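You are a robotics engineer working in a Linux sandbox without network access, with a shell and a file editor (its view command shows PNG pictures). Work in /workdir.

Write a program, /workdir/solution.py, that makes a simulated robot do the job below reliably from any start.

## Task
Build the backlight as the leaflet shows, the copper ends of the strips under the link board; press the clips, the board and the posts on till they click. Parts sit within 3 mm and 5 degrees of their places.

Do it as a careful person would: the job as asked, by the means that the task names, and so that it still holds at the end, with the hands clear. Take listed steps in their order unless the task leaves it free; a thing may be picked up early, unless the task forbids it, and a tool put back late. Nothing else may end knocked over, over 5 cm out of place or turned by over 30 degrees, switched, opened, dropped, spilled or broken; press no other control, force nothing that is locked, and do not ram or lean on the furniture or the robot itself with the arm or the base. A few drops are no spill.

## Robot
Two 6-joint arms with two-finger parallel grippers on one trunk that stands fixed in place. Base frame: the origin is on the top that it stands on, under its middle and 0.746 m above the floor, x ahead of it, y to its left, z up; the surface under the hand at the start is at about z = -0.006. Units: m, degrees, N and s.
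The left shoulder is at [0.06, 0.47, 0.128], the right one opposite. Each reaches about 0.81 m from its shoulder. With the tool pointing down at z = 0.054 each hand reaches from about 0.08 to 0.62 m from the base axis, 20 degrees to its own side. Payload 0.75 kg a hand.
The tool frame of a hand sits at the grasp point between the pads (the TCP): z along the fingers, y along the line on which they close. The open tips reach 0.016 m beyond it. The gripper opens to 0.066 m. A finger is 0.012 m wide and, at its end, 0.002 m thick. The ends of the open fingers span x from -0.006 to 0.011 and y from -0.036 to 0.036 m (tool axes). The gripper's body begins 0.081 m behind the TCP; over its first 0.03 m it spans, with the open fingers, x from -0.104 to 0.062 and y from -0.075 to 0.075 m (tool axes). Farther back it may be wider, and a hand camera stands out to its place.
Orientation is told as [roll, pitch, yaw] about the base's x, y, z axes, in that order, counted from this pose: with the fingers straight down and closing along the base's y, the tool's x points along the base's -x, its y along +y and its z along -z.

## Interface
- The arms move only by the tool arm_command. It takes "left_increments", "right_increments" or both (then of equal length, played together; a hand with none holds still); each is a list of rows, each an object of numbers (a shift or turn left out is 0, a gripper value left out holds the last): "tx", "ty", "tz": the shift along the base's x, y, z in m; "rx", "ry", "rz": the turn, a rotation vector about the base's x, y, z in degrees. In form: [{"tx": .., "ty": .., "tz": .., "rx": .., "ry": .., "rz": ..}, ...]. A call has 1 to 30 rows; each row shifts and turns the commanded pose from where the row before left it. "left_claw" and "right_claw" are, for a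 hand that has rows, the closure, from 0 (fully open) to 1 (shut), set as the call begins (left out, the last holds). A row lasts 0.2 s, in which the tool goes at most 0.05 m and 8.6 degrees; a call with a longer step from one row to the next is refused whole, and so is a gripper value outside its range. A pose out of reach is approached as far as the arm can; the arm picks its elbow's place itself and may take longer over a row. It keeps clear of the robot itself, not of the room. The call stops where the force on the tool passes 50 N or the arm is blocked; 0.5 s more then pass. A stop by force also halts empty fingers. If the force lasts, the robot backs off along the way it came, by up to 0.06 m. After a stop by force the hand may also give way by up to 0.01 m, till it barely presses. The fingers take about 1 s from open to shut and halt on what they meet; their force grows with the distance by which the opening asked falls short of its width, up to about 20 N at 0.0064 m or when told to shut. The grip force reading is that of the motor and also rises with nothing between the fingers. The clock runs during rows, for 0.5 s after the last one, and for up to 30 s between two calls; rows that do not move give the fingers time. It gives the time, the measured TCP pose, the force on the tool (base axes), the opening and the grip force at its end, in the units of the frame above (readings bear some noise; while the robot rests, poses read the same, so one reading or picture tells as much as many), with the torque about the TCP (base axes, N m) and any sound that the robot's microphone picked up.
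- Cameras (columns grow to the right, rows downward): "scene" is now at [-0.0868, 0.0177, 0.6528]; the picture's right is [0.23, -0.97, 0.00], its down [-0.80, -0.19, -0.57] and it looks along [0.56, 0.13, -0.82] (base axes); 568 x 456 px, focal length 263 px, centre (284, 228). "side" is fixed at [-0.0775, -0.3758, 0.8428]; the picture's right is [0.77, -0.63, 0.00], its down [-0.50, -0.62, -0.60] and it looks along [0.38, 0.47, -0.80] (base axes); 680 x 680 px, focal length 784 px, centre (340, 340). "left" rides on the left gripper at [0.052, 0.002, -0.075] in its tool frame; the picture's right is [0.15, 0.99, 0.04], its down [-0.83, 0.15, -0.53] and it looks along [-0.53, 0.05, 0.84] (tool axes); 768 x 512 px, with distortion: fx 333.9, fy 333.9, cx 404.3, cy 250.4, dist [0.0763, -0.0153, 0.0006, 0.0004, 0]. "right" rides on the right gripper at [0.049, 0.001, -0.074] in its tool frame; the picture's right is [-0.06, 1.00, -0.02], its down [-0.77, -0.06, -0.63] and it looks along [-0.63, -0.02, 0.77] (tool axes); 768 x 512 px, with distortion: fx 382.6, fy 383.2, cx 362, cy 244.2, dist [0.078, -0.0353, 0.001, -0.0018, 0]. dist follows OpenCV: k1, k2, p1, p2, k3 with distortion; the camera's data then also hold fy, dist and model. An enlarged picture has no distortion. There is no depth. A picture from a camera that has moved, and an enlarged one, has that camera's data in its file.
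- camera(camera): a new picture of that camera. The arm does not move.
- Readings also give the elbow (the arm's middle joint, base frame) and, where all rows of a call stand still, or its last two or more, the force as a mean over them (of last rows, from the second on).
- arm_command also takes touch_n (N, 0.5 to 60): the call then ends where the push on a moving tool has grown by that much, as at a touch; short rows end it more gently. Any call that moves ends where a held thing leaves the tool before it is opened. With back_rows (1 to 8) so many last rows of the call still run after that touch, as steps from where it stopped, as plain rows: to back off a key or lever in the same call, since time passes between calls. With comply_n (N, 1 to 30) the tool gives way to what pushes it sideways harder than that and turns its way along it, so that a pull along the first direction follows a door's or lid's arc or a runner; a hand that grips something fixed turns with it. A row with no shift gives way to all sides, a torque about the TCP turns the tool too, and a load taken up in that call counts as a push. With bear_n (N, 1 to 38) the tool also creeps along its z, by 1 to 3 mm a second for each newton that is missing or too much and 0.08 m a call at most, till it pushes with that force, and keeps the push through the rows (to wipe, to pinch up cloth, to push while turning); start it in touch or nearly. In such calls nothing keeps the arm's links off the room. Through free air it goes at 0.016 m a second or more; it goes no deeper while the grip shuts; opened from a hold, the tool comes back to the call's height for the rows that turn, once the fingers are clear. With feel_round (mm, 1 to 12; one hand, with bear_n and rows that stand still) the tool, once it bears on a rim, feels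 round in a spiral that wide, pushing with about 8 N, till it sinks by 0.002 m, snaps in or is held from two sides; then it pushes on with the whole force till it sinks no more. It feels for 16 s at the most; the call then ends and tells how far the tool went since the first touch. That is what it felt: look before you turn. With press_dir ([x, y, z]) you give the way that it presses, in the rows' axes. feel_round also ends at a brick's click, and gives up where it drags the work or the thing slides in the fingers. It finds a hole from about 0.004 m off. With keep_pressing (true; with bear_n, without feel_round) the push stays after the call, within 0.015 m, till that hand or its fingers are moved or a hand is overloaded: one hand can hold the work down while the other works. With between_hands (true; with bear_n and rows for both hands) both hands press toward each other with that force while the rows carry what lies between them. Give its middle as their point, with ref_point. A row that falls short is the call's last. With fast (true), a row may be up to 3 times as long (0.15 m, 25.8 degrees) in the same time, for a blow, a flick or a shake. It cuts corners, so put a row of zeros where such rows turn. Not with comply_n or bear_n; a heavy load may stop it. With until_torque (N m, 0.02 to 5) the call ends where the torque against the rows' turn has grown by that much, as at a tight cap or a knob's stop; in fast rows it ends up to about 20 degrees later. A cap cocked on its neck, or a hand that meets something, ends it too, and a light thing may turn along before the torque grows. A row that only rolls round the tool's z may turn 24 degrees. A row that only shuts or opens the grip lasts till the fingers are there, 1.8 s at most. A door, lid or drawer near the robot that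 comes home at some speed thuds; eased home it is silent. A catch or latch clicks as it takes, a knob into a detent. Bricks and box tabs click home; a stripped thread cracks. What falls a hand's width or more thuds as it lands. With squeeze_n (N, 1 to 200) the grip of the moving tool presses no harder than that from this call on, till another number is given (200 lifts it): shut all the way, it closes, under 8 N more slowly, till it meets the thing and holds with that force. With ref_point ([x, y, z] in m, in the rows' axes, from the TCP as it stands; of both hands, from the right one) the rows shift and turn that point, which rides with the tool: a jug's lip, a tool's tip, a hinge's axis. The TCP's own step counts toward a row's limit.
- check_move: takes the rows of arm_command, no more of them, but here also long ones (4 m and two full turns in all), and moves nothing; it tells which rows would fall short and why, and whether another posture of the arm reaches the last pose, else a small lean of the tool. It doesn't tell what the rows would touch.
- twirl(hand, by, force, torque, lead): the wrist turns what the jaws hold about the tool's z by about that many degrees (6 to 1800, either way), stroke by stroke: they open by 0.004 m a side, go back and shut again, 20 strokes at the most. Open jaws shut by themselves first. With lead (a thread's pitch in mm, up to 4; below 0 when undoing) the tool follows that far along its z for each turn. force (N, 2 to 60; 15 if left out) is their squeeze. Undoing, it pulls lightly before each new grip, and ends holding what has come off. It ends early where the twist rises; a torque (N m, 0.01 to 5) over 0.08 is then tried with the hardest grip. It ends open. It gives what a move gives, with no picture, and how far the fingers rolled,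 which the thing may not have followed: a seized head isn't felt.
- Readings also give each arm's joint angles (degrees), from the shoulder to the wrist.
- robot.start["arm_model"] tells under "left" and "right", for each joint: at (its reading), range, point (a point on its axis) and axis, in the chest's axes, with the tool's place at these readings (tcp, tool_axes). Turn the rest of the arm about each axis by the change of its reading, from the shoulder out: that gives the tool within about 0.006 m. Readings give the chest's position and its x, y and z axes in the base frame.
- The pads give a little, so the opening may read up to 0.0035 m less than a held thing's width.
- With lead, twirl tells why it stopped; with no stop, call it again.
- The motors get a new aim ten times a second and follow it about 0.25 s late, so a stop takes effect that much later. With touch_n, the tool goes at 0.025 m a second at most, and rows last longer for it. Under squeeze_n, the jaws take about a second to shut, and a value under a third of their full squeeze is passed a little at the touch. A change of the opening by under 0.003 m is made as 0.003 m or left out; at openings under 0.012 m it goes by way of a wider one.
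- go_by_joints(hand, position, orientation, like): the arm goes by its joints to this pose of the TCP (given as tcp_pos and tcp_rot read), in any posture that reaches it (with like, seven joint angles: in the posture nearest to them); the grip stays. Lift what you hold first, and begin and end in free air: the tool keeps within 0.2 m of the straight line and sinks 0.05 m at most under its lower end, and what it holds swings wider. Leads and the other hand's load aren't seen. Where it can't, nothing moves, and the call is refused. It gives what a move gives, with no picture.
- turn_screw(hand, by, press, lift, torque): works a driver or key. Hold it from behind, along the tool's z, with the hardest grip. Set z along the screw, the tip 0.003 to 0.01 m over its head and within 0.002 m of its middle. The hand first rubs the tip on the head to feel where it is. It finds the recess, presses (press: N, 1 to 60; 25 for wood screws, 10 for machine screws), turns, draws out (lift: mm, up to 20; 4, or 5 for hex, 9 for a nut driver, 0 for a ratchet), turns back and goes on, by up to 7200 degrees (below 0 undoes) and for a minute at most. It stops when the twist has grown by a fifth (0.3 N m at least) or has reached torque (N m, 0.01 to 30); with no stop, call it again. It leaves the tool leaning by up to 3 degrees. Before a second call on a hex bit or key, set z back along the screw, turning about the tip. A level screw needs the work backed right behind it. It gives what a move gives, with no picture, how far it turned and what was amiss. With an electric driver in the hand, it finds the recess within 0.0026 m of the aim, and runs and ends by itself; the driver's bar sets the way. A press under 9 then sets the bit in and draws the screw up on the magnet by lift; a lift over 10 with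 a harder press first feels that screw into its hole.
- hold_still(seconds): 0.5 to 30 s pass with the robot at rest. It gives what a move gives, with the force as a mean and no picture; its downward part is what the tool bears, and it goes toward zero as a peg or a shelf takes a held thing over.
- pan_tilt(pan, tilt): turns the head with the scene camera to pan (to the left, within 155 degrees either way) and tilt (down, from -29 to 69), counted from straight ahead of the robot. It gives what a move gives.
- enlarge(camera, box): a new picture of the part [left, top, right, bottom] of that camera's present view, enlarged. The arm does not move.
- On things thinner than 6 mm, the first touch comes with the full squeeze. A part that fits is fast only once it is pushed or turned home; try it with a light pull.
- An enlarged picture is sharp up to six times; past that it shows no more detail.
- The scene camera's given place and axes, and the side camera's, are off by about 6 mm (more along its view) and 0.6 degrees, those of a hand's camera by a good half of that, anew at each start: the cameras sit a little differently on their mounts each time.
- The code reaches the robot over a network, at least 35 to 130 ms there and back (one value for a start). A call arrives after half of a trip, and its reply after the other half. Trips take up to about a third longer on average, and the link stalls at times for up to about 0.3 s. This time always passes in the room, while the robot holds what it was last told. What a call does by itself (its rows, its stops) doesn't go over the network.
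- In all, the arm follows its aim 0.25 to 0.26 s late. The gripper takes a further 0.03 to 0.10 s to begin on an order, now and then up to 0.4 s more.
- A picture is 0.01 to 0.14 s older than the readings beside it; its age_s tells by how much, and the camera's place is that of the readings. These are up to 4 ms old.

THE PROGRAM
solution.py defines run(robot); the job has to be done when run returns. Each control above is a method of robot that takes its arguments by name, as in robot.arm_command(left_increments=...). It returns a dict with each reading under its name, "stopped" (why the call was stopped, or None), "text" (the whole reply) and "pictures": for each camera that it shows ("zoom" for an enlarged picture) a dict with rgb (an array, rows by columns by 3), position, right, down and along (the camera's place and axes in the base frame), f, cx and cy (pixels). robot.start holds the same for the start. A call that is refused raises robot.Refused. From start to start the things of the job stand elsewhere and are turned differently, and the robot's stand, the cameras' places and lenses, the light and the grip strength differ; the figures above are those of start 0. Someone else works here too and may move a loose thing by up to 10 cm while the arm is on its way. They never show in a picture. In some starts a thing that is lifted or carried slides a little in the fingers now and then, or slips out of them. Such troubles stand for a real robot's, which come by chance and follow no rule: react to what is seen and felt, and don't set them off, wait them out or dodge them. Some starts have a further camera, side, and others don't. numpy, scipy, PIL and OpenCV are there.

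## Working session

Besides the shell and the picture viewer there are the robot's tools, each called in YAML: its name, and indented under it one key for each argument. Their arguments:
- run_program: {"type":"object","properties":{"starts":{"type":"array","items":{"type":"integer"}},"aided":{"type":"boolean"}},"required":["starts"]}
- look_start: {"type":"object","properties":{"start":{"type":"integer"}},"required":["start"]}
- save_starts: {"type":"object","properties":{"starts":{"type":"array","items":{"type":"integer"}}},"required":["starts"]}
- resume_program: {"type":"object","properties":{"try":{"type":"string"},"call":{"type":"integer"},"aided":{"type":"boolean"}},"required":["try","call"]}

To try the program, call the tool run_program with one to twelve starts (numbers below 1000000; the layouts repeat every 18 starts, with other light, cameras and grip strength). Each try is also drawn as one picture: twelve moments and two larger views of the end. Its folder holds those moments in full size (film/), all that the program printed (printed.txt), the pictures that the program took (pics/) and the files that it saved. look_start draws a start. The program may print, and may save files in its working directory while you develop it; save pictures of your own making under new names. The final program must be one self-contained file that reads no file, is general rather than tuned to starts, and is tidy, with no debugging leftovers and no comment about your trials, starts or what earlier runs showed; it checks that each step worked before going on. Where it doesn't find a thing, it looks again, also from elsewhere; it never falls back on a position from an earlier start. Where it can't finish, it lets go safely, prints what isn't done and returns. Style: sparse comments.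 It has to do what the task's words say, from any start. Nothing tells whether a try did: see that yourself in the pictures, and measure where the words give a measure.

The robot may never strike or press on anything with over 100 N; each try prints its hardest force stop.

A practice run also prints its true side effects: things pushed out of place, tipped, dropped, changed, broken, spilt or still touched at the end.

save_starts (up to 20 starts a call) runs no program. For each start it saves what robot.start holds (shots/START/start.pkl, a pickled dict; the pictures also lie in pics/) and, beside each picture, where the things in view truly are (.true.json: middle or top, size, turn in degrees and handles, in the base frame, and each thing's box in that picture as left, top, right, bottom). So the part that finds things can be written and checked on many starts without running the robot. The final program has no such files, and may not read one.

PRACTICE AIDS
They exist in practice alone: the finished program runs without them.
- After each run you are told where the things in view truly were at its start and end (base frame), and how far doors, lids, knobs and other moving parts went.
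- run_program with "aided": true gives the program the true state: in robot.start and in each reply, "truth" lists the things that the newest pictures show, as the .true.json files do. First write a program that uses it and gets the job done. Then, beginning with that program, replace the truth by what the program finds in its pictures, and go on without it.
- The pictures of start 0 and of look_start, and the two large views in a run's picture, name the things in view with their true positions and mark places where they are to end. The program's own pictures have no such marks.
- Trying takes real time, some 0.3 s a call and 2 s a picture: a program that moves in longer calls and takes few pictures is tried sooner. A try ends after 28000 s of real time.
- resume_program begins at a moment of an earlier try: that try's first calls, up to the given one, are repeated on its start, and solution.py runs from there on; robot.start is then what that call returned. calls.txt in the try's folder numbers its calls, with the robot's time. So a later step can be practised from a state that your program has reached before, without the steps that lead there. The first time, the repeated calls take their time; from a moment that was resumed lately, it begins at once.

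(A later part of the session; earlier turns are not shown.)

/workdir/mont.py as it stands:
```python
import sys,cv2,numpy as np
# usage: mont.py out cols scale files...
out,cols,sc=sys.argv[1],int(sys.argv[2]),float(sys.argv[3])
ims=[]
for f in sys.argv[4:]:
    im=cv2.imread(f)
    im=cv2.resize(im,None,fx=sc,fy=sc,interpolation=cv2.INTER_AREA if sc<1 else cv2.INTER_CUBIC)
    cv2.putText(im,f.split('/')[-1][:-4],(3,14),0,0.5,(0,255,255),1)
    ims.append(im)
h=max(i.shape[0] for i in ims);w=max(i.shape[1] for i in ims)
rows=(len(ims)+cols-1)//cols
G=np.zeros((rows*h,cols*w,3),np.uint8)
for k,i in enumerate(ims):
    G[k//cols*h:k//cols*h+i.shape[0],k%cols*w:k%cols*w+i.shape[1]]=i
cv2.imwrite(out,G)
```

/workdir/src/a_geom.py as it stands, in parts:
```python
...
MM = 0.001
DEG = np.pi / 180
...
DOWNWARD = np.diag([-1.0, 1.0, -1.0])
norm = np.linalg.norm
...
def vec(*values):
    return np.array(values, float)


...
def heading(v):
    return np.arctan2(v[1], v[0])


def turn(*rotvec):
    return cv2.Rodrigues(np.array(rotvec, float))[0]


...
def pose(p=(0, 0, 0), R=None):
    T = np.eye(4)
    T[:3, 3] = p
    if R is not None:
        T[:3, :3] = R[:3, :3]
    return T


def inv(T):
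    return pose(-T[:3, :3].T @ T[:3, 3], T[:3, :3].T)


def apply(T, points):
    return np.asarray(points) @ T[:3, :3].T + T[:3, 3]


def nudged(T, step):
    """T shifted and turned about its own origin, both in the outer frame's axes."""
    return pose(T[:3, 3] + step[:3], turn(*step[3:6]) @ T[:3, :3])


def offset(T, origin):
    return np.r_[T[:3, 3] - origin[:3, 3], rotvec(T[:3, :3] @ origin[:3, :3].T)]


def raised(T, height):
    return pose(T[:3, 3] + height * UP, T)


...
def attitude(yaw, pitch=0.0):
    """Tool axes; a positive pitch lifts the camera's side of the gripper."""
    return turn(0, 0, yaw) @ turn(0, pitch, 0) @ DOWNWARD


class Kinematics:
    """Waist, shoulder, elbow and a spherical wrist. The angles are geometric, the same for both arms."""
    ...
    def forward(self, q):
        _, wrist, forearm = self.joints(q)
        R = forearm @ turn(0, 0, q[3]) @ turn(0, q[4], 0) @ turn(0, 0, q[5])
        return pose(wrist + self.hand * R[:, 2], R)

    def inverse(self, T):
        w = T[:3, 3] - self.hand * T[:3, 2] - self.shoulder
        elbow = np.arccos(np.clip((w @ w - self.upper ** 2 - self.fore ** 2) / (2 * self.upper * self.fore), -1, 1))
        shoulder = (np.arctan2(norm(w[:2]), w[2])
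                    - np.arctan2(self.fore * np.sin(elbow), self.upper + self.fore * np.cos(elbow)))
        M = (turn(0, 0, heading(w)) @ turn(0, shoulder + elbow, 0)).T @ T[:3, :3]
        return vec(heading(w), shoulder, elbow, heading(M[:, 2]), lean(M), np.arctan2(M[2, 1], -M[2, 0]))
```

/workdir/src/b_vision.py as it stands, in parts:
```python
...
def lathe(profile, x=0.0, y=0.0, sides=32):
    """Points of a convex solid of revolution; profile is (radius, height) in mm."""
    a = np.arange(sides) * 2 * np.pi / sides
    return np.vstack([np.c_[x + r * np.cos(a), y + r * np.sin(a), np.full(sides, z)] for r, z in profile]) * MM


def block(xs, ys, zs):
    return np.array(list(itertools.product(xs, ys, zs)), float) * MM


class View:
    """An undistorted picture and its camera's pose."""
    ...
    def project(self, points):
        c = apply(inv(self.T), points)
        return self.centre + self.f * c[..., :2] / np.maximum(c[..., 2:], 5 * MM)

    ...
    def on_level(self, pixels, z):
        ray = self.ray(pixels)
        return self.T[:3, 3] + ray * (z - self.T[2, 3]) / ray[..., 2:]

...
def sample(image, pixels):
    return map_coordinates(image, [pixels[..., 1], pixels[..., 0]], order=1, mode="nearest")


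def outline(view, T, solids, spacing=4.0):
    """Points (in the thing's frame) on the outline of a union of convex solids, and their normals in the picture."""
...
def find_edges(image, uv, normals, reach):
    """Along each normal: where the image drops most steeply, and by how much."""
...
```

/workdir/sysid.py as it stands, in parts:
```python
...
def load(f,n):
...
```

```bash
cd /workdir; cat > panmodel.py <<'E'
import sys,pickle
sys.path.insert(0,'src')
from b_vision import *
np.set_printoptions(precision=2,suppress=True,linewidth=200)
L=[e for e in pickle.load(open('runs/004_start0/log.pkl','rb')) if e['tag']=='panz']+[e for e in pickle.load(open('runs/003_start0/log.pkl','rb')) if e['tag'] in('scene','side')]
s=0.361/0.34
Tp=pose([0.283,0.109,-0.006+0.003*s],turn(0,0,-154*DEG))
P=dict(xs=-130,xa=-64.5,xb=76.5,yr=66,yp=33,ys=33,r=2,rt=1,ch=1.5,hp=7,zr=6,hr=15,Rs=4.5,zs=7,hs=17,rs=2,x1=-20,x2=60,x3=20)
def solids(p):
    pin=lambda x,y,a,b,r:lathe([(r,a),(r,b-p['ch']),(p['rt'],b)],x,y,24)*s
    S=[pin(x,y*p['yp'],0,p['hp'],p['r']) for x,y in((-60,1),(p['x3'],1),(100,1),(p['x1'],-1),(p['x2'],-1))]
    S+=[pin(x,y*p['yr'],p['zr'],p['hr'],p['r']) for x in(p['xa'],p['xb']) for y in(-1,0,1)]
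    S+=[lathe([(p['Rs'],0),(p['Rs'],p['zs'])],p['xs'],y*p['ys'],24)*s for y in(-1,1)]
    S+=[pin(p['xs'],y*p['ys'],p['zs'],p['hs'],p['rs']) for y in(-1,1)]
    return S
def sdist(v,T,S,uv):
    D=[]
    for so in S:
        h=cv2.convexHull(v.project(apply(T,so)).astype(np.float32),returnPoints=False)[:,0]
        a=v.project(apply(T,so))[h]; d=np.roll(a,-1,0)-a; n=np.c_[d[:,1],-d[:,0]]/(norm(d,axis=1)[:,None]+1e-12)
        D.append((uv@n.T-(n*a).sum(1)).max(1))
    return np.min(D,0)
if __name__=='__main__':
  V=[];TT=[];E=[]
  for e in L:
    v=View(e['pic'])
    n,lab,st,c=cv2.connectedComponentsWithStats((v.yellow>0.25).astype(np.uint8)); c=c[1:][st[1:,4]>10]
    C=np.array([x.mean(0) for x in solids(P)[:13]])
    uv=v.project(apply(Tp,C)); best=None
    for a in uv:
      for b in c:
        if norm(a-b)>0.15*v.f: continue
        for th in (-6,-3,0,3,6):
          d=norm(((uv-a)@turn(0,0,th*DEG)[:2,:2]+b)[:,None]-c,axis=2); sc=np.exp(-(d.min(1)/15)**2).sum()
          if best is None or sc>best[0]: best=(sc,d)
    if best is None: continue
    d=best[1]; ok=d.min(1)<25; m=c[d.argmin(1)][ok]
    if ok.sum()<4 and e is not L[20] and e is not L[21]: continue
    x=least_squares(lambda x:np.r_[(v.project(apply(nudged(Tp,x),C[ok]))-m).ravel(),x[:3]/.01,x[3:]/.05],np.zeros(6),loss='soft_l1').x
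    V.append(v);TT.append(nudged(Tp,x));E.append(e)
  print(len(V))
  keys=list(P)
  for it,reach in enumerate((6,4,3,3)):
    obs=[]
    for v,T in zip(V,TT):
        X,n=outline(v,T,solids(P),2); uv=v.project(apply(T,X))
        d,k=find_edges(np.minimum(v.yellow,0.55),uv,n,reach); ok=(k>0.15)&(sample(v.light,uv+n*(d[:,None]+3))>55)
        obs.append((uv+n*d[:,None])[ok])
    # Gauss-Newton with block structure
    N=len(keys);A=np.zeros((N+6*len(V),)*2);g=np.zeros(len(A));rs=[]
    S0=solids(P);Sd=[solids({**P,k:P[k]+0.01}) for k in keys]
    for i,(v,T,o) in enumerate(zip(V,TT,obs)):
        r=sdist(v,T,S0,o);rs.append(r)
        J=np.zeros((len(r),len(A)))
        for j in range(N): J[:,j]=(sdist(v,T,Sd[j],o)-r)/0.01
        for j in range(6): J[:,N+6*i+j]=(sdist(v,nudged(T,np.eye(6)[j]*1e-5),S0,o)-r)/1e-5
        w=1/(1+(r/0.7)**2); A+=J.T@(J*w[:,None]); g+=J.T@(r*w)
    x=-np.linalg.solve(A+np.diag(np.r_[np.ones(N),np.tile([1e4]*3+[1e3]*3,len(V))]),g)
    for j,k in enumerate(keys): P[k]+=x[j]
    TT=[nudged(T,x[N+6*i:N+6*i+6]) for i,T in enumerate(TT)]
    print(np.median(abs(np.concatenate(rs))),{k:round(float(v),2) for k,v in P.items()})
  for e,v,T,o in zip(E,V,TT,obs):
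    D=Tp@inv(T)
    Tt=pose(e['p'],e['R']) if e['cam']=='left' else v.T
    d=offset(D@Tt,Tt)
    print(e['cam'],len(o),e['q'],'base',d[:3]*1e3,d[3:]/DEG,'tool',d[:3]@Tt[:3,:3]*1e3,d[3:]@Tt[:3,:3]/DEG)
E
time python3 panmodel.py
```

```text
17
1.8310569521327693 {'xs': -129.8, 'xa': -62.37, 'xb': 78.29, 'yr': 66.0, 'yp': 33.05, 'ys': 32.96, 'r': 1.73, 'rt': 1.14, 'ch': 1.31, 'hp': 6.97, 'zr': 6.31, 'hr': 14.54, 'Rs': 4.5, 'zs': 6.47, 'hs': 17.4, 'rs': 1.72, 'x1': -20.04, 'x2': 59.76, 'x3': 19.69}
0.7879948611677747 {'xs': -129.83, 'xa': -60.72, 'xb': 79.46, 'yr': 65.95, 'yp': 33.01, 'ys': 32.97, 'r': 1.68, 'rt': 1.18, 'ch': 1.29, 'hp': 6.98, 'zr': 6.21, 'hr': 14.69, 'Rs': 4.47, 'zs': 7.14, 'hs': 17.9, 'rs': 1.7, 'x1': -20.09, 'x2': 59.88, 'x3': 19.78}
0.3654655663295614 {'xs': -129.78, 'xa': -60.15, 'xb': 79.89, 'yr': 65.95, 'yp': 32.98, 'ys': 32.97, 'r': 1.69, 'rt': 1.22, 'ch': 1.21, 'hp': 7.01, 'zr': 6.03, 'hr': 14.97, 'Rs': 4.48, 'zs': 7.47, 'hs': 18.11, 'rs': 1.69, 'x1': -19.99, 'x2': 59.96, 'x3': 19.93}
0.22795476755288746 {'xs': -129.8, 'xa': -60.07, 'xb': 79.98, 'yr': 65.96, 'yp': 32.99, 'ys': 32.98, 'r': 1.69, 'rt': 1.19, 'ch': 1.14, 'hp': 7.06, 'zr': 5.95, 'hr': 15.08, 'Rs': 4.49, 'zs': 7.56, 'hs': 18.21, 'rs': 1.69, 'x1': -19.99, 'x2': 59.96, 'x3': 19.96}
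left 163 [ 74.8  12.2   0.   89.1  -0.9  79.2 100.6] base [  9.21  -0.79 -14.33] [ 1.46 -2.17 -3.06] tool [-7.7  -4.81 14.43] [-0.32 -2.61  3.04]
left 251 [ 74.8  12.2   0.   89.1  -0.9  79.2 100.6] base [ 10.12  -0.46 -13.67] [ 1.32 -1.78 -3.09] tool [-8.68 -4.9  13.79] [-0.36 -2.2   3.08]
left 336 [60.  14.8  0.  97.7  0.  66.6 86.3] base [  8.76  -0.02 -13.52] [ 1.64 -1.52 -3.47] tool [-7.81 -3.7  13.59] [-0.79 -2.04  3.5 ]
left 178 [ 60.3  26.5   0.   68.8  -0.5  86.  174.8] base [  4.17   6.57 -13.41] [ 1.61 -1.45 -2.88] tool [-3.92 -6.44 13.55] [ 2.06 -0.85  2.83]
left 147 [ 60.3  26.5   0.   68.8  -0.5  86.  174.8] base [  3.81   6.51 -13.12] [ 1.57 -1.62 -2.9 ] tool [-4.03 -6.1  13.25] [ 2.2  -0.74  2.86]
left 205 [54.3 14.2  0.  77.3  2.1 90.9 84.8] base [  7.66   0.49 -15.04] [ 1.79 -1.57 -2.79] tool [-7.45 -4.04 14.61] [-0.85 -2.37  2.67]
left 157 [ 56.2   2.    0.  100.9   2.3  78.6  -8.4] base [  2.27  -3.85 -14.63] [ 1.61 -1.5  -3.12] tool [-4.73  0.97 14.52] [-2.12  0.92  3.04]
left 159 [ 56.2   2.    0.  100.9   2.3  78.6  -8.4] base [  2.24  -3.84 -14.49] [ 1.62 -1.51 -3.13] tool [-4.71  0.94 14.37] [-2.13  0.93  3.05]
left 264 [  43.9   18.2    0.    80.5    1.3   83.2 -110.7] base [ -1.18   3.76 -14.92] [ 1.06 -0.06 -2.97] tool [ 1.06 -3.58 14.97] [1.03 0.57 2.92]
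left 237 [  43.9   18.2    0.    80.5    1.3   83.2 -110.7] base [ -3.58   1.86 -13.44] [ 1.94 -1.13 -2.99] tool [-1.98 -2.94 13.57] [1.36 1.92 2.91]
left 241 [ 55.4  18.3   0.   95.4  -0.4  65.8 -98.9] base [ -2.77   2.39 -14.01] [ 1.63 -1.33 -3.5 ] tool [-1.57 -3.48 13.97] [0.87 1.88 3.53]
left 207 [47.9 17.7  0.  74.7 17.6 95.3 74.4] base [  5.94  -0.22 -17.72] [ 1.13 -1.25 -2.77] tool [-10.68  -3.56  14.92] [-1.32 -1.73  2.39]
left 174 [47.9 17.7  0.  74.7 17.6 95.3 74.4] base [  4.83  -0.88 -17.81] [ 1.35 -1.63 -2.78] tool [-9.49 -3.67 15.42] [-1.36 -2.17  2.37]
left 114 [41.2 25.4  0.  91.1 -0.2 64.3 66.9] base [ 11.38   4.64 -19.43] [ 0.08  0.5  -0.34] tool [-12.3   -0.97  19.4 ] [-0.29  0.41  0.35]
left 97 [ 59.7  19.5   0.  100.5  -0.2  59.8  86.1] base [ 22.32   6.05 -16.69] [-1.41  5.42 -4.34] tool [-22.62  -4.45  16.79] [-1.13  5.49  4.33]
side 266 [ 49.   -0.1   0.   71.8   0.  109.5  48.9] base [-2.28 -0.91 -7.8 ] [ 0.15 -0.   -0.01] tool [-1.19  6.42  4.92] [ 0.12 -0.07  0.06]
scene 170 [ 49.   -0.1   0.   71.8   0.  109.5  48.9] base [-9.67 -2.22  1.24] [-0.33 -0.8  -0.2 ] tool [-0.11  7.43 -6.7 ] [ 0.7   0.53 -0.13]
real	0m3.046s
user	0m4.772s
sys	0m0.348s
```

```bash
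cd /workdir; cat > ba.py <<'E'
import sys,pickle
sys.path.insert(0,'src')
from b_vision import *
np.set_printoptions(precision=2,suppress=True,linewidth=200)
def sdist(v,T,S,uv):
    D=[]
    for so in S:
        so=so[apply(inv(v.T)@T,so)[:,2]>0.015]
        if len(so)<3: continue
        a=v.project(apply(T,so))
        a=a[cv2.convexHull(a.astype(np.float32),returnPoints=False)[:,0]]; d=np.roll(a,-1,0)-a; n=np.c_[d[:,1],-d[:,0]]/(norm(d,axis=1)[:,None]+1e-12)
        D.append((uv@n.T-(n*a).sum(1)).max(1))
    return np.min(D,0) if D else np.zeros(len(uv))
def ba(V,TT,P,groups,reaches,prior=(1e4,1e3),valid=None,sig=1.):
    # groups: list of (solids(p), channel(v), min strength)
    keys=list(P)
    for reach in reaches:
        obs=[]
        for v,T in zip(V,TT):
            oo=[]
            for sol,ch,th in groups:
                X,n=outline(v,T,sol(P),3); uv=v.project(apply(T,X))
                d,k=find_edges(ch(v),uv,n,reach); ok=k>th
                if valid: ok&=valid(v,uv+n*d[:,None],n)
                oo.append((uv+n*d[:,None])[ok])
            obs.append(oo)
        N=len(keys);A=np.zeros((N+6*len(V),)*2);g=np.zeros(len(A));rs=[]
        mk=lambda p:[gr[0](p) for gr in groups]
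        res=lambda v,T,SS,oo:np.concatenate([sdist(v,T,S,o) for S,o in zip(SS,oo)])
        S0=mk(P);Sd=[mk({**P,k:P[k]+0.01}) for k in keys]
        for i,(v,T,o) in enumerate(zip(V,TT,obs)):
            r=res(v,T,S0,o);rs.append(r)
            J=np.zeros((len(r),len(A)))
            for j in range(N): J[:,j]=(res(v,T,Sd[j],o)-r)/0.01
            for j in range(6): J[:,N+6*i+j]=(res(v,nudged(T,np.eye(6)[j]*1e-5),S0,o)-r)/1e-5
            w=1/(1+(r/(0.2*reach))**2); A+=J.T@(J*w[:,None]); g+=J.T@(r*w)
        x=-np.linalg.solve(A+np.diag(np.r_[np.ones(N)*reach**2/sig**2,np.tile([prior[0]]*3+[prior[1]]*3,len(V))*reach**2]),g)
        for j,k in enumerate(keys): P[k]+=x[j]
        TT=[nudged(T,x[N+6*i:N+6*i+6]) for i,T in enumerate(TT)]
    print([round(float(np.median(abs(r))),2) for r in rs],{k:round(float(v),2) for k,v in P.items()})
    return TT
def draw(V,TT,P,groups,out='v/a.png',cols=3,sc=0.6):
    ims=[]
    for v,T in zip(V,TT):
        im=v.rgb[...,::-1].astype(np.uint8).copy()
        for (sol,_,_),col in zip(groups,[(0,0,255),(0,255,255),(255,0,255),(0,255,0),(255,255,0)]):
            X,n=outline(v,T,sol(P),4)
            for u in v.project(apply(T,X)): cv2.circle(im,tuple(np.round(u).astype(int)),1,col,-1)
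        ims.append(cv2.resize(im,None,fx=sc,fy=sc,interpolation=cv2.INTER_AREA))
    while len(ims)%cols: ims.append(ims[0]*0)
    cv2.imwrite(out,np.vstack([np.hstack(ims[i:i+cols]) for i in range(0,len(ims),cols)]))
E
cat > partmodel.py <<'E'
from ba import *
L=pickle.load(open('runs/004_start0/log.pkl','rb'))
s=0.361/0.34
get=lambda t:[View(e['pic']) for e in L if e['tag']==t and 'dist' not in e['pic']]
def at(v,u,z,R=None,h=0):
    R=np.eye(3) if R is None else R
    return pose(v.on_level(np.array(u)/0.7,z)-R[:,2]*h,R)
V=get('clip'); TT=[at(V[0],(274,233),0.008,None,0.008),at(V[1],(248,230),0.008,None,0.008)]
P=dict(r=6.6,h=11)
G=[(lambda p:[lathe([(p['r'],0),(p['r'],p['h'])])*s,lathe([(7.5,p['h']),(7.5,15)])*s],lambda v:-v.rgb[...,2],10)]
TT=ba(V,TT,P,G,(30,20,20,10,10,5,5,3,3,3,3)); print([(T[:3,3]*1e3,T[:3,2]/DEG) for T in TT])
V=get('post')
ly=lambda a:turn(0,0,a*DEG)@turn(0,np.pi/2,0)
TT=[at(V[0],(272,170),0.007,None,0.006),at(V[1],(308,255),0.008,ly(-125),0.006),at(V[2],(263,170),0.008,ly(-15),0.006)]
P=dict(h=12,r1=3.8,r2=1.2)
G=[(lambda p:[lathe([(7,0),(7,p['h'])])*s,lathe([(p['r1'],p['h']),(p['r2'],28)])*s],lambda v:v.rgb[...,0],10)]
TT=ba(V,TT,P,G,(30,30,20,20,10,10,5,5,3,3,3,3)); print([(T[:3,3]*1e3,T[:3,2]/DEG) for T in TT])
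# strips and board from the scene zooms
import json
def ld(f):
    p=json.load(open(f+'.json')); p['rgb']=cv2.imread(f+'.png')[...,::-1]; return View(p)
v=ld('runs/002_start0/pics/009_zoom')
def rect(v,T,z,xs,ys,k):
    X,Y=np.meshgrid(np.arange(*xs,1/k),np.arange(*ys,1/k)); uv=v.project(apply(T,np.stack([X,-Y,X*0+z],-1)*s*MM)).astype(np.float32)
    return cv2.remap(v.rgb,uv[...,0],uv[...,1],cv2.INTER_CUBIC)
v.T=nudged(v.T,np.array([-9.67e-3,-2.22e-3,1.24e-3,-.33*DEG,-.8*DEG,-.2*DEG]))
Ts=pose([0.346,0.385,0.006],turn(0,0,-173*DEG))
n,lab,st,c=cv2.connectedComponentsWithStats((v.yellow>0.15).astype(np.uint8))
for u,a in zip(c[1:],st[1:,4]):
    p=apply(inv(Ts),v.on_level(u,0.017 if a<50 else 0.008))/s*1e3
    if abs(p[1])<12: print('yellow',p,a)
for u in ((327,141),(259,319)): print('hole',apply(inv(Ts),v.on_level(vec(*u),0.008))/s*1e3)
a=rect(v,Ts,2,(-150,150),(-15,15),4)
v=ld('runs/002_start0/pics/008_zoom');v.T=nudged(v.T,np.array([-9.67e-3,-2.22e-3,1.24e-3,-.33*DEG,-.8*DEG,-.2*DEG]))
b=rect(v,pose([0.304,-0.271,-0.002],turn(0,0,163*DEG)),11,(-100,100),(-20,20),6)
cv2.imwrite('v/a.png',np.vstack([a,b])[...,::-1])
E
python3 partmodel.py; cd runs/003_start0/pics;  python3 ../../../mont.py ../../../v/b.png 2 1 ../../004_start0/pics/150_zoom.png ../../004_start0/pics/127_zoom.png
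```

```text
[0.64, 0.38] {'r': 6.71, 'h': 11.03}
[(array([ 264.86, -129.97,   -4.25]), array([-1.55,  1.26, 57.26])), (array([ 260.43, -133.33,   -1.71]), array([-3.74,  1.68, 57.15]))]
[0.14, 0.1, 0.11] {'h': 11.03, 'r1': 4.41, 'r2': 1.23}
[(array([ 367.01, -164.05,    0.94]), array([-0.73,  1.52, 57.27])), (array([ 398.32, -203.48,    7.45]), array([-36.19, -44.39,   1.71])), (array([ 433.61, -232.09,    8.68]), array([ 54.79, -16.75,   0.51]))]
yellow [-124.79   -1.86    1.88] 162
yellow [-124.83    6.15    1.88] 165
yellow [-93.27   2.14  10.36] 13
yellow [-23.53   2.22  10.36] 17
yellow [46.03  2.24 10.36] 20
yellow [115.49   2.3   10.36] 24
hole [-57.47   2.72   1.88]
hole [80.8   2.4   1.88][ WARN:0@0.530] global loadsave.cpp:1063 imwrite_ Unsupported depth image for selected encoder is fallbacked to CV_8U.
```

View /workdir/v/a.png

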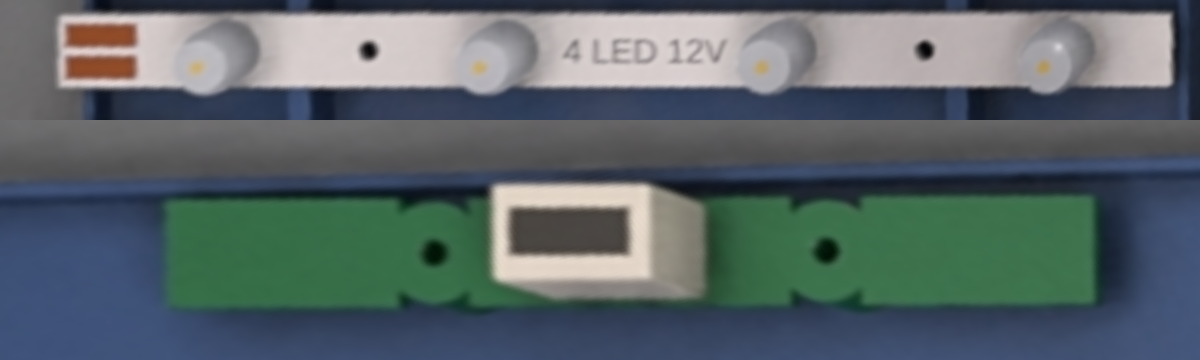

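View /workdir/v/b.png

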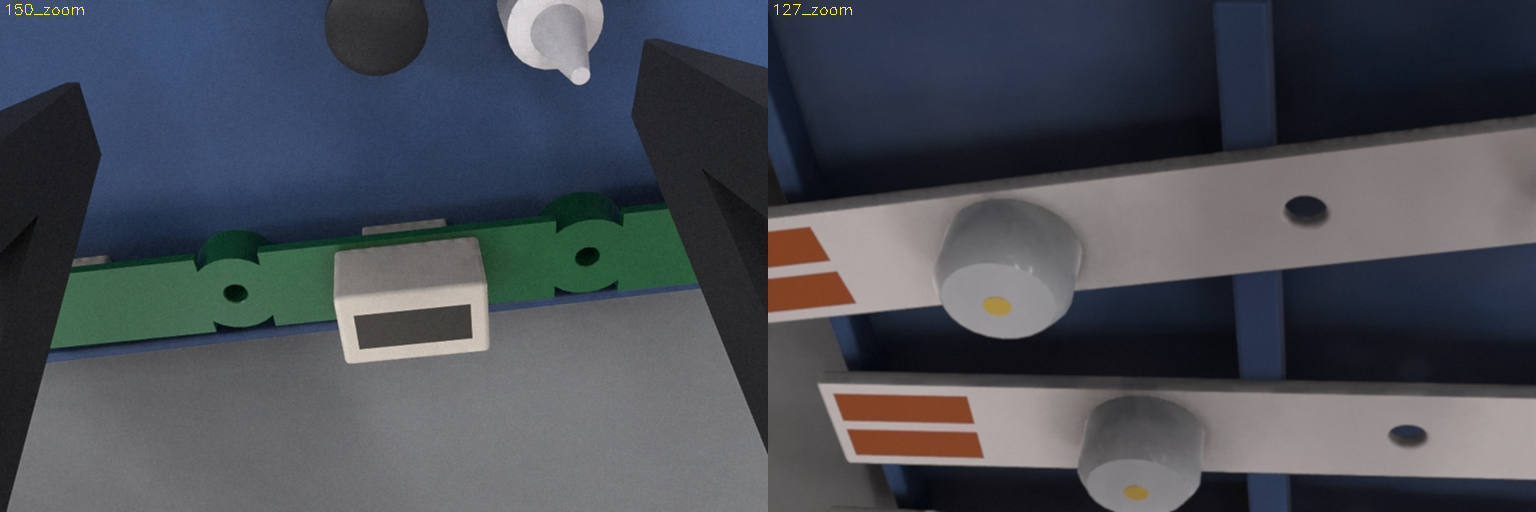

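```bash
cd /workdir; df -h . | tail -1
cat > steps.py <<'E'
from ba import *
import panmodel as pm
pm.P.update({'xs': -130, 'xa': -60, 'xb': 80, 'r': 1.7, 'rt': 1.2, 'ch': 1.15, 'hp': 7.0, 'zr': 6, 'hr': 15., 'Rs': 4.5, 'zs': 7.6, 'hs': 18.2, 'rs': 1.7})
S=pm.solids(pm.P)
L=[e for e in pickle.load(open('runs/004_start0/log.pkl','rb')) if e['tag']=='step']
b=np.r_[9e-3,0,-14e-3,1.6*DEG,-1.5*DEG,-3.4*DEG]
V=[]
for e in L:
    p=dict(e['pic']); K=np.array([[p['f'],0,p['cx']-.5],[0,p['fy'],p['cy']-.5],[0,0,1]])
    p['rgb']=cv2.undistort(p['rgb'],K,p['dist']); v=View(p)
    Tr=pose(e['p'],e['R']); v.T=nudged(Tr,b)@inv(Tr)@v.T; V.append(v)
TT=ba(V,[pm.Tp]*len(V),{},[(lambda p:S,lambda v:np.minimum(v.yellow,.6),.1)],(8,6,4,3,3,3,3),valid=lambda v,u,n:sample(v.light,u+3*n)>50)
for e,T in zip(L,TT):
    Tr=pose(e['p'],e['R']); d=offset(pm.Tp@inv(T)@nudged(Tr,b),Tr)
    print((e['p']-L[0]['p'])*1e3,d[:3]*1e3,d[3:]/DEG)
E
python3 steps.py
```

```text
/dev/vda        252G  1.7G   80G   3% /
[0.28, 0.28, 0.25, 0.26, 0.28, 0.26, 0.27, 0.29, 0.3, 0.31, 0.29, 0.29, 0.3, 0.3, 0.29, 0.26, 0.26, 0.27, 0.29] {}
[0. 0. 0.] [  8.81   0.01 -14.14] [ 1.52 -1.47 -3.54]
[ 0.7 -1.3  2. ] [  8.95  -0.05 -14.03] [ 1.55 -1.46 -3.51]
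[ 2.5 -1.9  3. ] [  8.9   -0.05 -13.98] [ 1.58 -1.45 -3.5 ]
[ 4.6 -1.2  3.3] [  8.83  -0.11 -14.01] [ 1.57 -1.49 -3.5 ]
[ 4.6 -1.1  3.3] [  8.82  -0.06 -14.02] [ 1.57 -1.49 -3.5 ]
[ 4.6 -1.2  3.3] [  8.91  -0.09 -14.02] [ 1.59 -1.49 -3.5 ]
[ 3.8 -1.3  3.4] [  8.81  -0.2  -13.8 ] [ 1.54 -1.48 -3.51]
[ 3.9 -1.7  3.1] [  8.76  -0.1  -13.96] [ 1.55 -1.5  -3.5 ]
[ 3.2 -0.2  3.4] [  8.83  -0.06 -14.21] [ 1.54 -1.49 -3.51]
[2.7 1.3 3.8] [  8.86  -0.17 -14.24] [ 1.56 -1.47 -3.53]
[2.7 1.3 3.8] [  8.86  -0.17 -14.24] [ 1.56 -1.48 -3.53]
[2.5 1.6 3.8] [  8.85  -0.23 -14.26] [ 1.53 -1.49 -3.53]
[2.6 0.2 5.3] [  8.94  -0.1  -14.09] [ 1.55 -1.47 -3.51]
[ 2.5 -0.3  6.5] [  8.93   0.1  -13.95] [ 1.56 -1.49 -3.5 ]
[ 2.4 -0.1  7.2] [  8.87   0.08 -13.87] [ 1.55 -1.49 -3.49]
[2.4 0.1 8.6] [  8.96  -0.08 -14.07] [ 1.53 -1.49 -3.48]
[2.4 0.1 8.6] [  9.06  -0.1  -14.05] [ 1.53 -1.49 -3.47]
[ 3.  -2.1  8.6] [  8.86   0.13 -14.16] [ 1.59 -1.52 -3.5 ]
[ 2.6 -2.7  8.3] [  8.69  -0.15 -14.12] [ 1.54 -1.51 -3.49]
```

```bash
cd /workdir; cat > src/d_arm.py <<'E'
from b_vision import *
# ---------------------------------------------------------------- arms

DEAD_BAND = vec(0.3, 0.65, 0.5, 0.13, 0.13, 0.3) * DEG
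FULL_OPENING = 66 * MM
ROW_KEYS = ("tx", "ty", "tz", "rx", "ry", "rz")


class Arm:
    """Moves one hand in spite of joint friction. `bias` turns a read pose into the true one."""

    def __init__(self, robot, name):
        self.robot, self.name = robot, name
        self.kin = Kinematics(robot.start["arm_model"][name], np.array(robot.start["chest position"]))
        self.bias = np.zeros(6)
        self.lead = np.zeros(6)
        self.heard = ""
        self.note(robot.start)
        self.lens = View(robot.start["pictures"][name])
        self.mount = inv(self.read) @ self.lens.T

    def note(self, reply):
        R = Rotation.from_euler("xyz", reply[self.name + "_tcp_rot"], degrees=True).as_matrix()
        self.read = pose(reply[self.name + "_tcp_pos"], R @ DOWNWARD)
        self.q = self.kin.inverse(self.read)
        self.force = np.array(reply[self.name + "_ft_force"])
        self.width = reply[self.name + "_gripper_width"]

    @property
    def tool(self):
        return nudged(self.read, self.bias)

    def angles(self, T):
        return self.kin.inverse(nudged(T, -self.bias))

    def send(self, steps, claw=None, **options):
        rows = [dict(zip(ROW_KEYS, map(float, np.r_[s[:3], s[3:] / DEG]))) for s in steps]
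        if claw is not None:
            options[self.name + "_claw"] = float(claw)
        for i in range(0, len(rows), 30):
            reply = self.robot.arm_command(**{self.name + "_increments": rows[i:i + 30]}, **options)
            self.note(reply)
            if reply["stopped"]:
                break
        return reply

    def travel(self, goal, speed=0.035):
        """A straight, eased move; `lead` is how far each joint's command runs ahead of the joint."""
        q0, q1 = self.q, self.angles(goal)
        p0, p1 = self.read[:3, 3], goal[:3, 3] - self.bias[:3]

        def along(t):
            return self.kin.inverse(pose(p0 + t * (p1 - p0), self.kin.forward(q0 + t * (q1 - q0))))

        coarse = [self.kin.forward(along(t)) for t in np.linspace(0, 1, 9)]
        swing = 8 * max(norm(offset(b, a)[3:]) for a, b in zip(coarse, coarse[1:]))
        rows = int(max(norm(p1 - p0) / speed, swing / (7 * DEG)))
        pace = np.r_[0.5, np.ones(rows), 0.5, 0.2]
        aims, q, lead = [self.kin.forward(q0 + self.lead)], q0, self.lead
        for t in np.cumsum(pace) / pace.sum():
            step, q = along(t) - q, along(t)
            lead = np.clip(lead + 8 * step, -DEAD_BAND, DEAD_BAND)
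            aims.append(self.kin.forward(q + lead))
        self.lead = lead
        return self.send([offset(b, a) for a, b in zip(aims, aims[1:])] + [np.zeros(6)])

    def creep(self, change, rows=2):
        """A small change of the joint angles; joints that are to rest get their command centred."""
        q0 = self.q
        moving = np.abs(change) > 0.03 * DEG
        lead = np.where(moving, np.sign(change) * DEAD_BAND, 0.5 * self.lead)
        step = offset(self.kin.forward(q0 + change + lead), self.kin.forward(q0 + self.lead))
        reply = self.send([step / rows] * rows + [np.zeros(6)])
        went = self.q - q0
        lead = np.clip(lead + change - went, -DEAD_BAND, DEAD_BAND)
        slid = np.abs(went) > 0.12 * DEG
        self.lead = np.where(slid, 0.5 * (lead + np.sign(went) * DEAD_BAND), lead)
        return reply

    def settle(self, goal, across=1.0 * MM, height=1.5 * MM, yaw=1.5 * DEG, tilt=1.5 * DEG, tries=8):
        """Closes the last millimetres, with as few of the big, sticky joints as will do."""
        for n in range(tries):
            e = offset(goal, self.tool)
            if norm(e[3:5]) > tilt or norm(e[:2]) > 4 * MM:
                joints, axes = [0, 1, 2, 3, 4, 5], [0, 1, 2, 3, 4, 5]
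            elif abs(e[2]) > height:
                joints, axes = [1, 3, 4, 5], [0, 1, 2, 5]
            elif norm(e[:2]) > across or abs(e[5]) > yaw:
                joints, axes = [3, 4, 5], [0, 1, 5]
            else:
                return n
            J = np.array([offset(self.kin.forward(self.q + 1e-5 * d), self.read) / 1e-5 for d in np.eye(6)]).T
            change = np.zeros(6)
            change[joints] = np.linalg.solve(J[np.ix_(axes, joints)], e[axes])
            print('   settle', len(joints), e[:3]/MM, e[3:]/DEG)
            self.creep(change)
        return tries

    def grip(self, width, **options):
        return self.send([np.zeros(6)], claw=np.clip(1 - width / FULL_OPENING, 0, 1), **options)
E
cat > build.py <<'E'
import sys,re,glob
# build.py [extra files]: concatenates src/*.py (+ extras) into solution.py
out=[]
for f in sorted(glob.glob('src/*.py'))+sys.argv[1:]:
    t=re.sub(r'^from [a-z]_\w+ import \*\n','',open(f).read(),flags=re.M)
    out.append(t.strip('\n')+'\n')
open('solution.py','w').write('\n\n'.join(out))
compile(open('solution.py').read(),'solution.py','exec')
E
cat > exp/e4.py <<'E'
import pickle
np.set_printoptions(precision=1,suppress=True,linewidth=200)
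def run(robot):
    LOG=[]
    L=Arm(robot,'left');R=Arm(robot,'right')
    def pic(tag,cam,box,A=None):
        r=robot.enlarge(camera=cam,box=[int(b) for b in box])
        LOG.append(dict(tag=tag,cam=cam,pic=r['pictures']['zoom'],read=A and A.read,w=A and A.width,box=box))
        return r
    L.travel(pose([.3,.47,.22],attitude(0)));R.travel(pose([.3,-.47,.22],attitude(0)))
    sc=View(robot.camera(camera='scene')['pictures']['scene'])
    def area(tag,xs,ys):
        uv=sc.project(block(xs,ys,[0,20])); lo=np.maximum(uv.min(0),0);hi=np.minimum(uv.max(0),sc.size)
        return pic(tag,'scene',np.r_[lo,hi])
    truth=area('all',[120,560],[-450,560])['truth']
    g=lambda n:[t for t in truth if t['name'].endswith(n)]
    pan=g('pan')[0];c=np.array(pan['centre'])
    area('pan',[100,520],[-160,340]);area('strips',[150,560],[220,560])
    area('parts',[120,350],[-420,-20]);area('parts',[320,560],[-420,-20])
    F=[0,0,768,512]
    for d,yaw in (((-.08,0,.2),0),((-.06,0,.09),0),((0,.08,.14),-90),((.07,0,.14),180),((0,-.06,.14),70),((0,.22,.14),-90)):
        L.travel(pose(c+d,attitude(yaw*DEG))); pic('pan','left',F,L)
        if d[2]==.09:
            for w in (.066,.03,.015,.066):
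                L.grip(w); pic('finger','left',[190,120,580,380],L)
            rng=np.random.default_rng(0)
            for k in range(4):
                G=pose(c+[rng.uniform(-.06,.06),rng.uniform(-.05,.1),.09],attitude(rng.uniform(-2,0.5)))
                L.travel(G);print('A',L.settle(G,across=1*MM))
                G=raised(G,-.02);L.travel(G);print('B',L.settle(G,across=.4*MM,yaw=.3*DEG,height=1*MM))
                G=raised(G,-.004);print('C',L.settle(G,across=.4*MM,yaw=.3*DEG,height=1*MM))
    s=np.array(g('strip')[1]['centre'])
    for d,yaw in (((-.03,0,.14),0),((0,0,.06),0),((0,0,.06),180)):
        L.travel(pose(s+d,attitude((yaw-15*(yaw>0))*DEG))); pic('strip','left',F,L)
    L.travel(pose([.3,.47,.22],attitude(0)))
    for p in ((.3,-.12,.2),(.3,-.03,.1),(.16,0,.14),(.38,-.08,.14)):
        p=np.array(p);R.travel(pose(p,attitude(heading(c-p)))); pic('pan','right',F,R)
        if p[2]==.1:
            for w in (.066,.03,.015,.066):
                R.grip(w); pic('finger','right',[190,120,580,380],R)
    m=np.mean([t['centre'] for t in g('clip')+g('post')],0)
    for yaw in (0,90,-90,170):
        R.travel(pose(m+turn(0,0,yaw*DEG)@[-.07,0,.15],attitude(yaw*DEG))); pic('parts','right',F,R)
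    b=g('board')[0]
    for k in (0,180):
        yaw=(b['yaw']+k+90+20)*DEG
        R.travel(pose(np.array(b['centre'])+turn(0,0,yaw)@[-.04,0,.08],attitude(yaw))); pic('board','right',[90,50,680,440],R)
    pickle.dump(dict(log=LOG,truth=truth,mount={'left':L.mount,'right':R.mount}),open('log.pkl','wb'))
    print(' '*2500)
E
python3 build.py exp/e4.py
```

```text
(no output)
```

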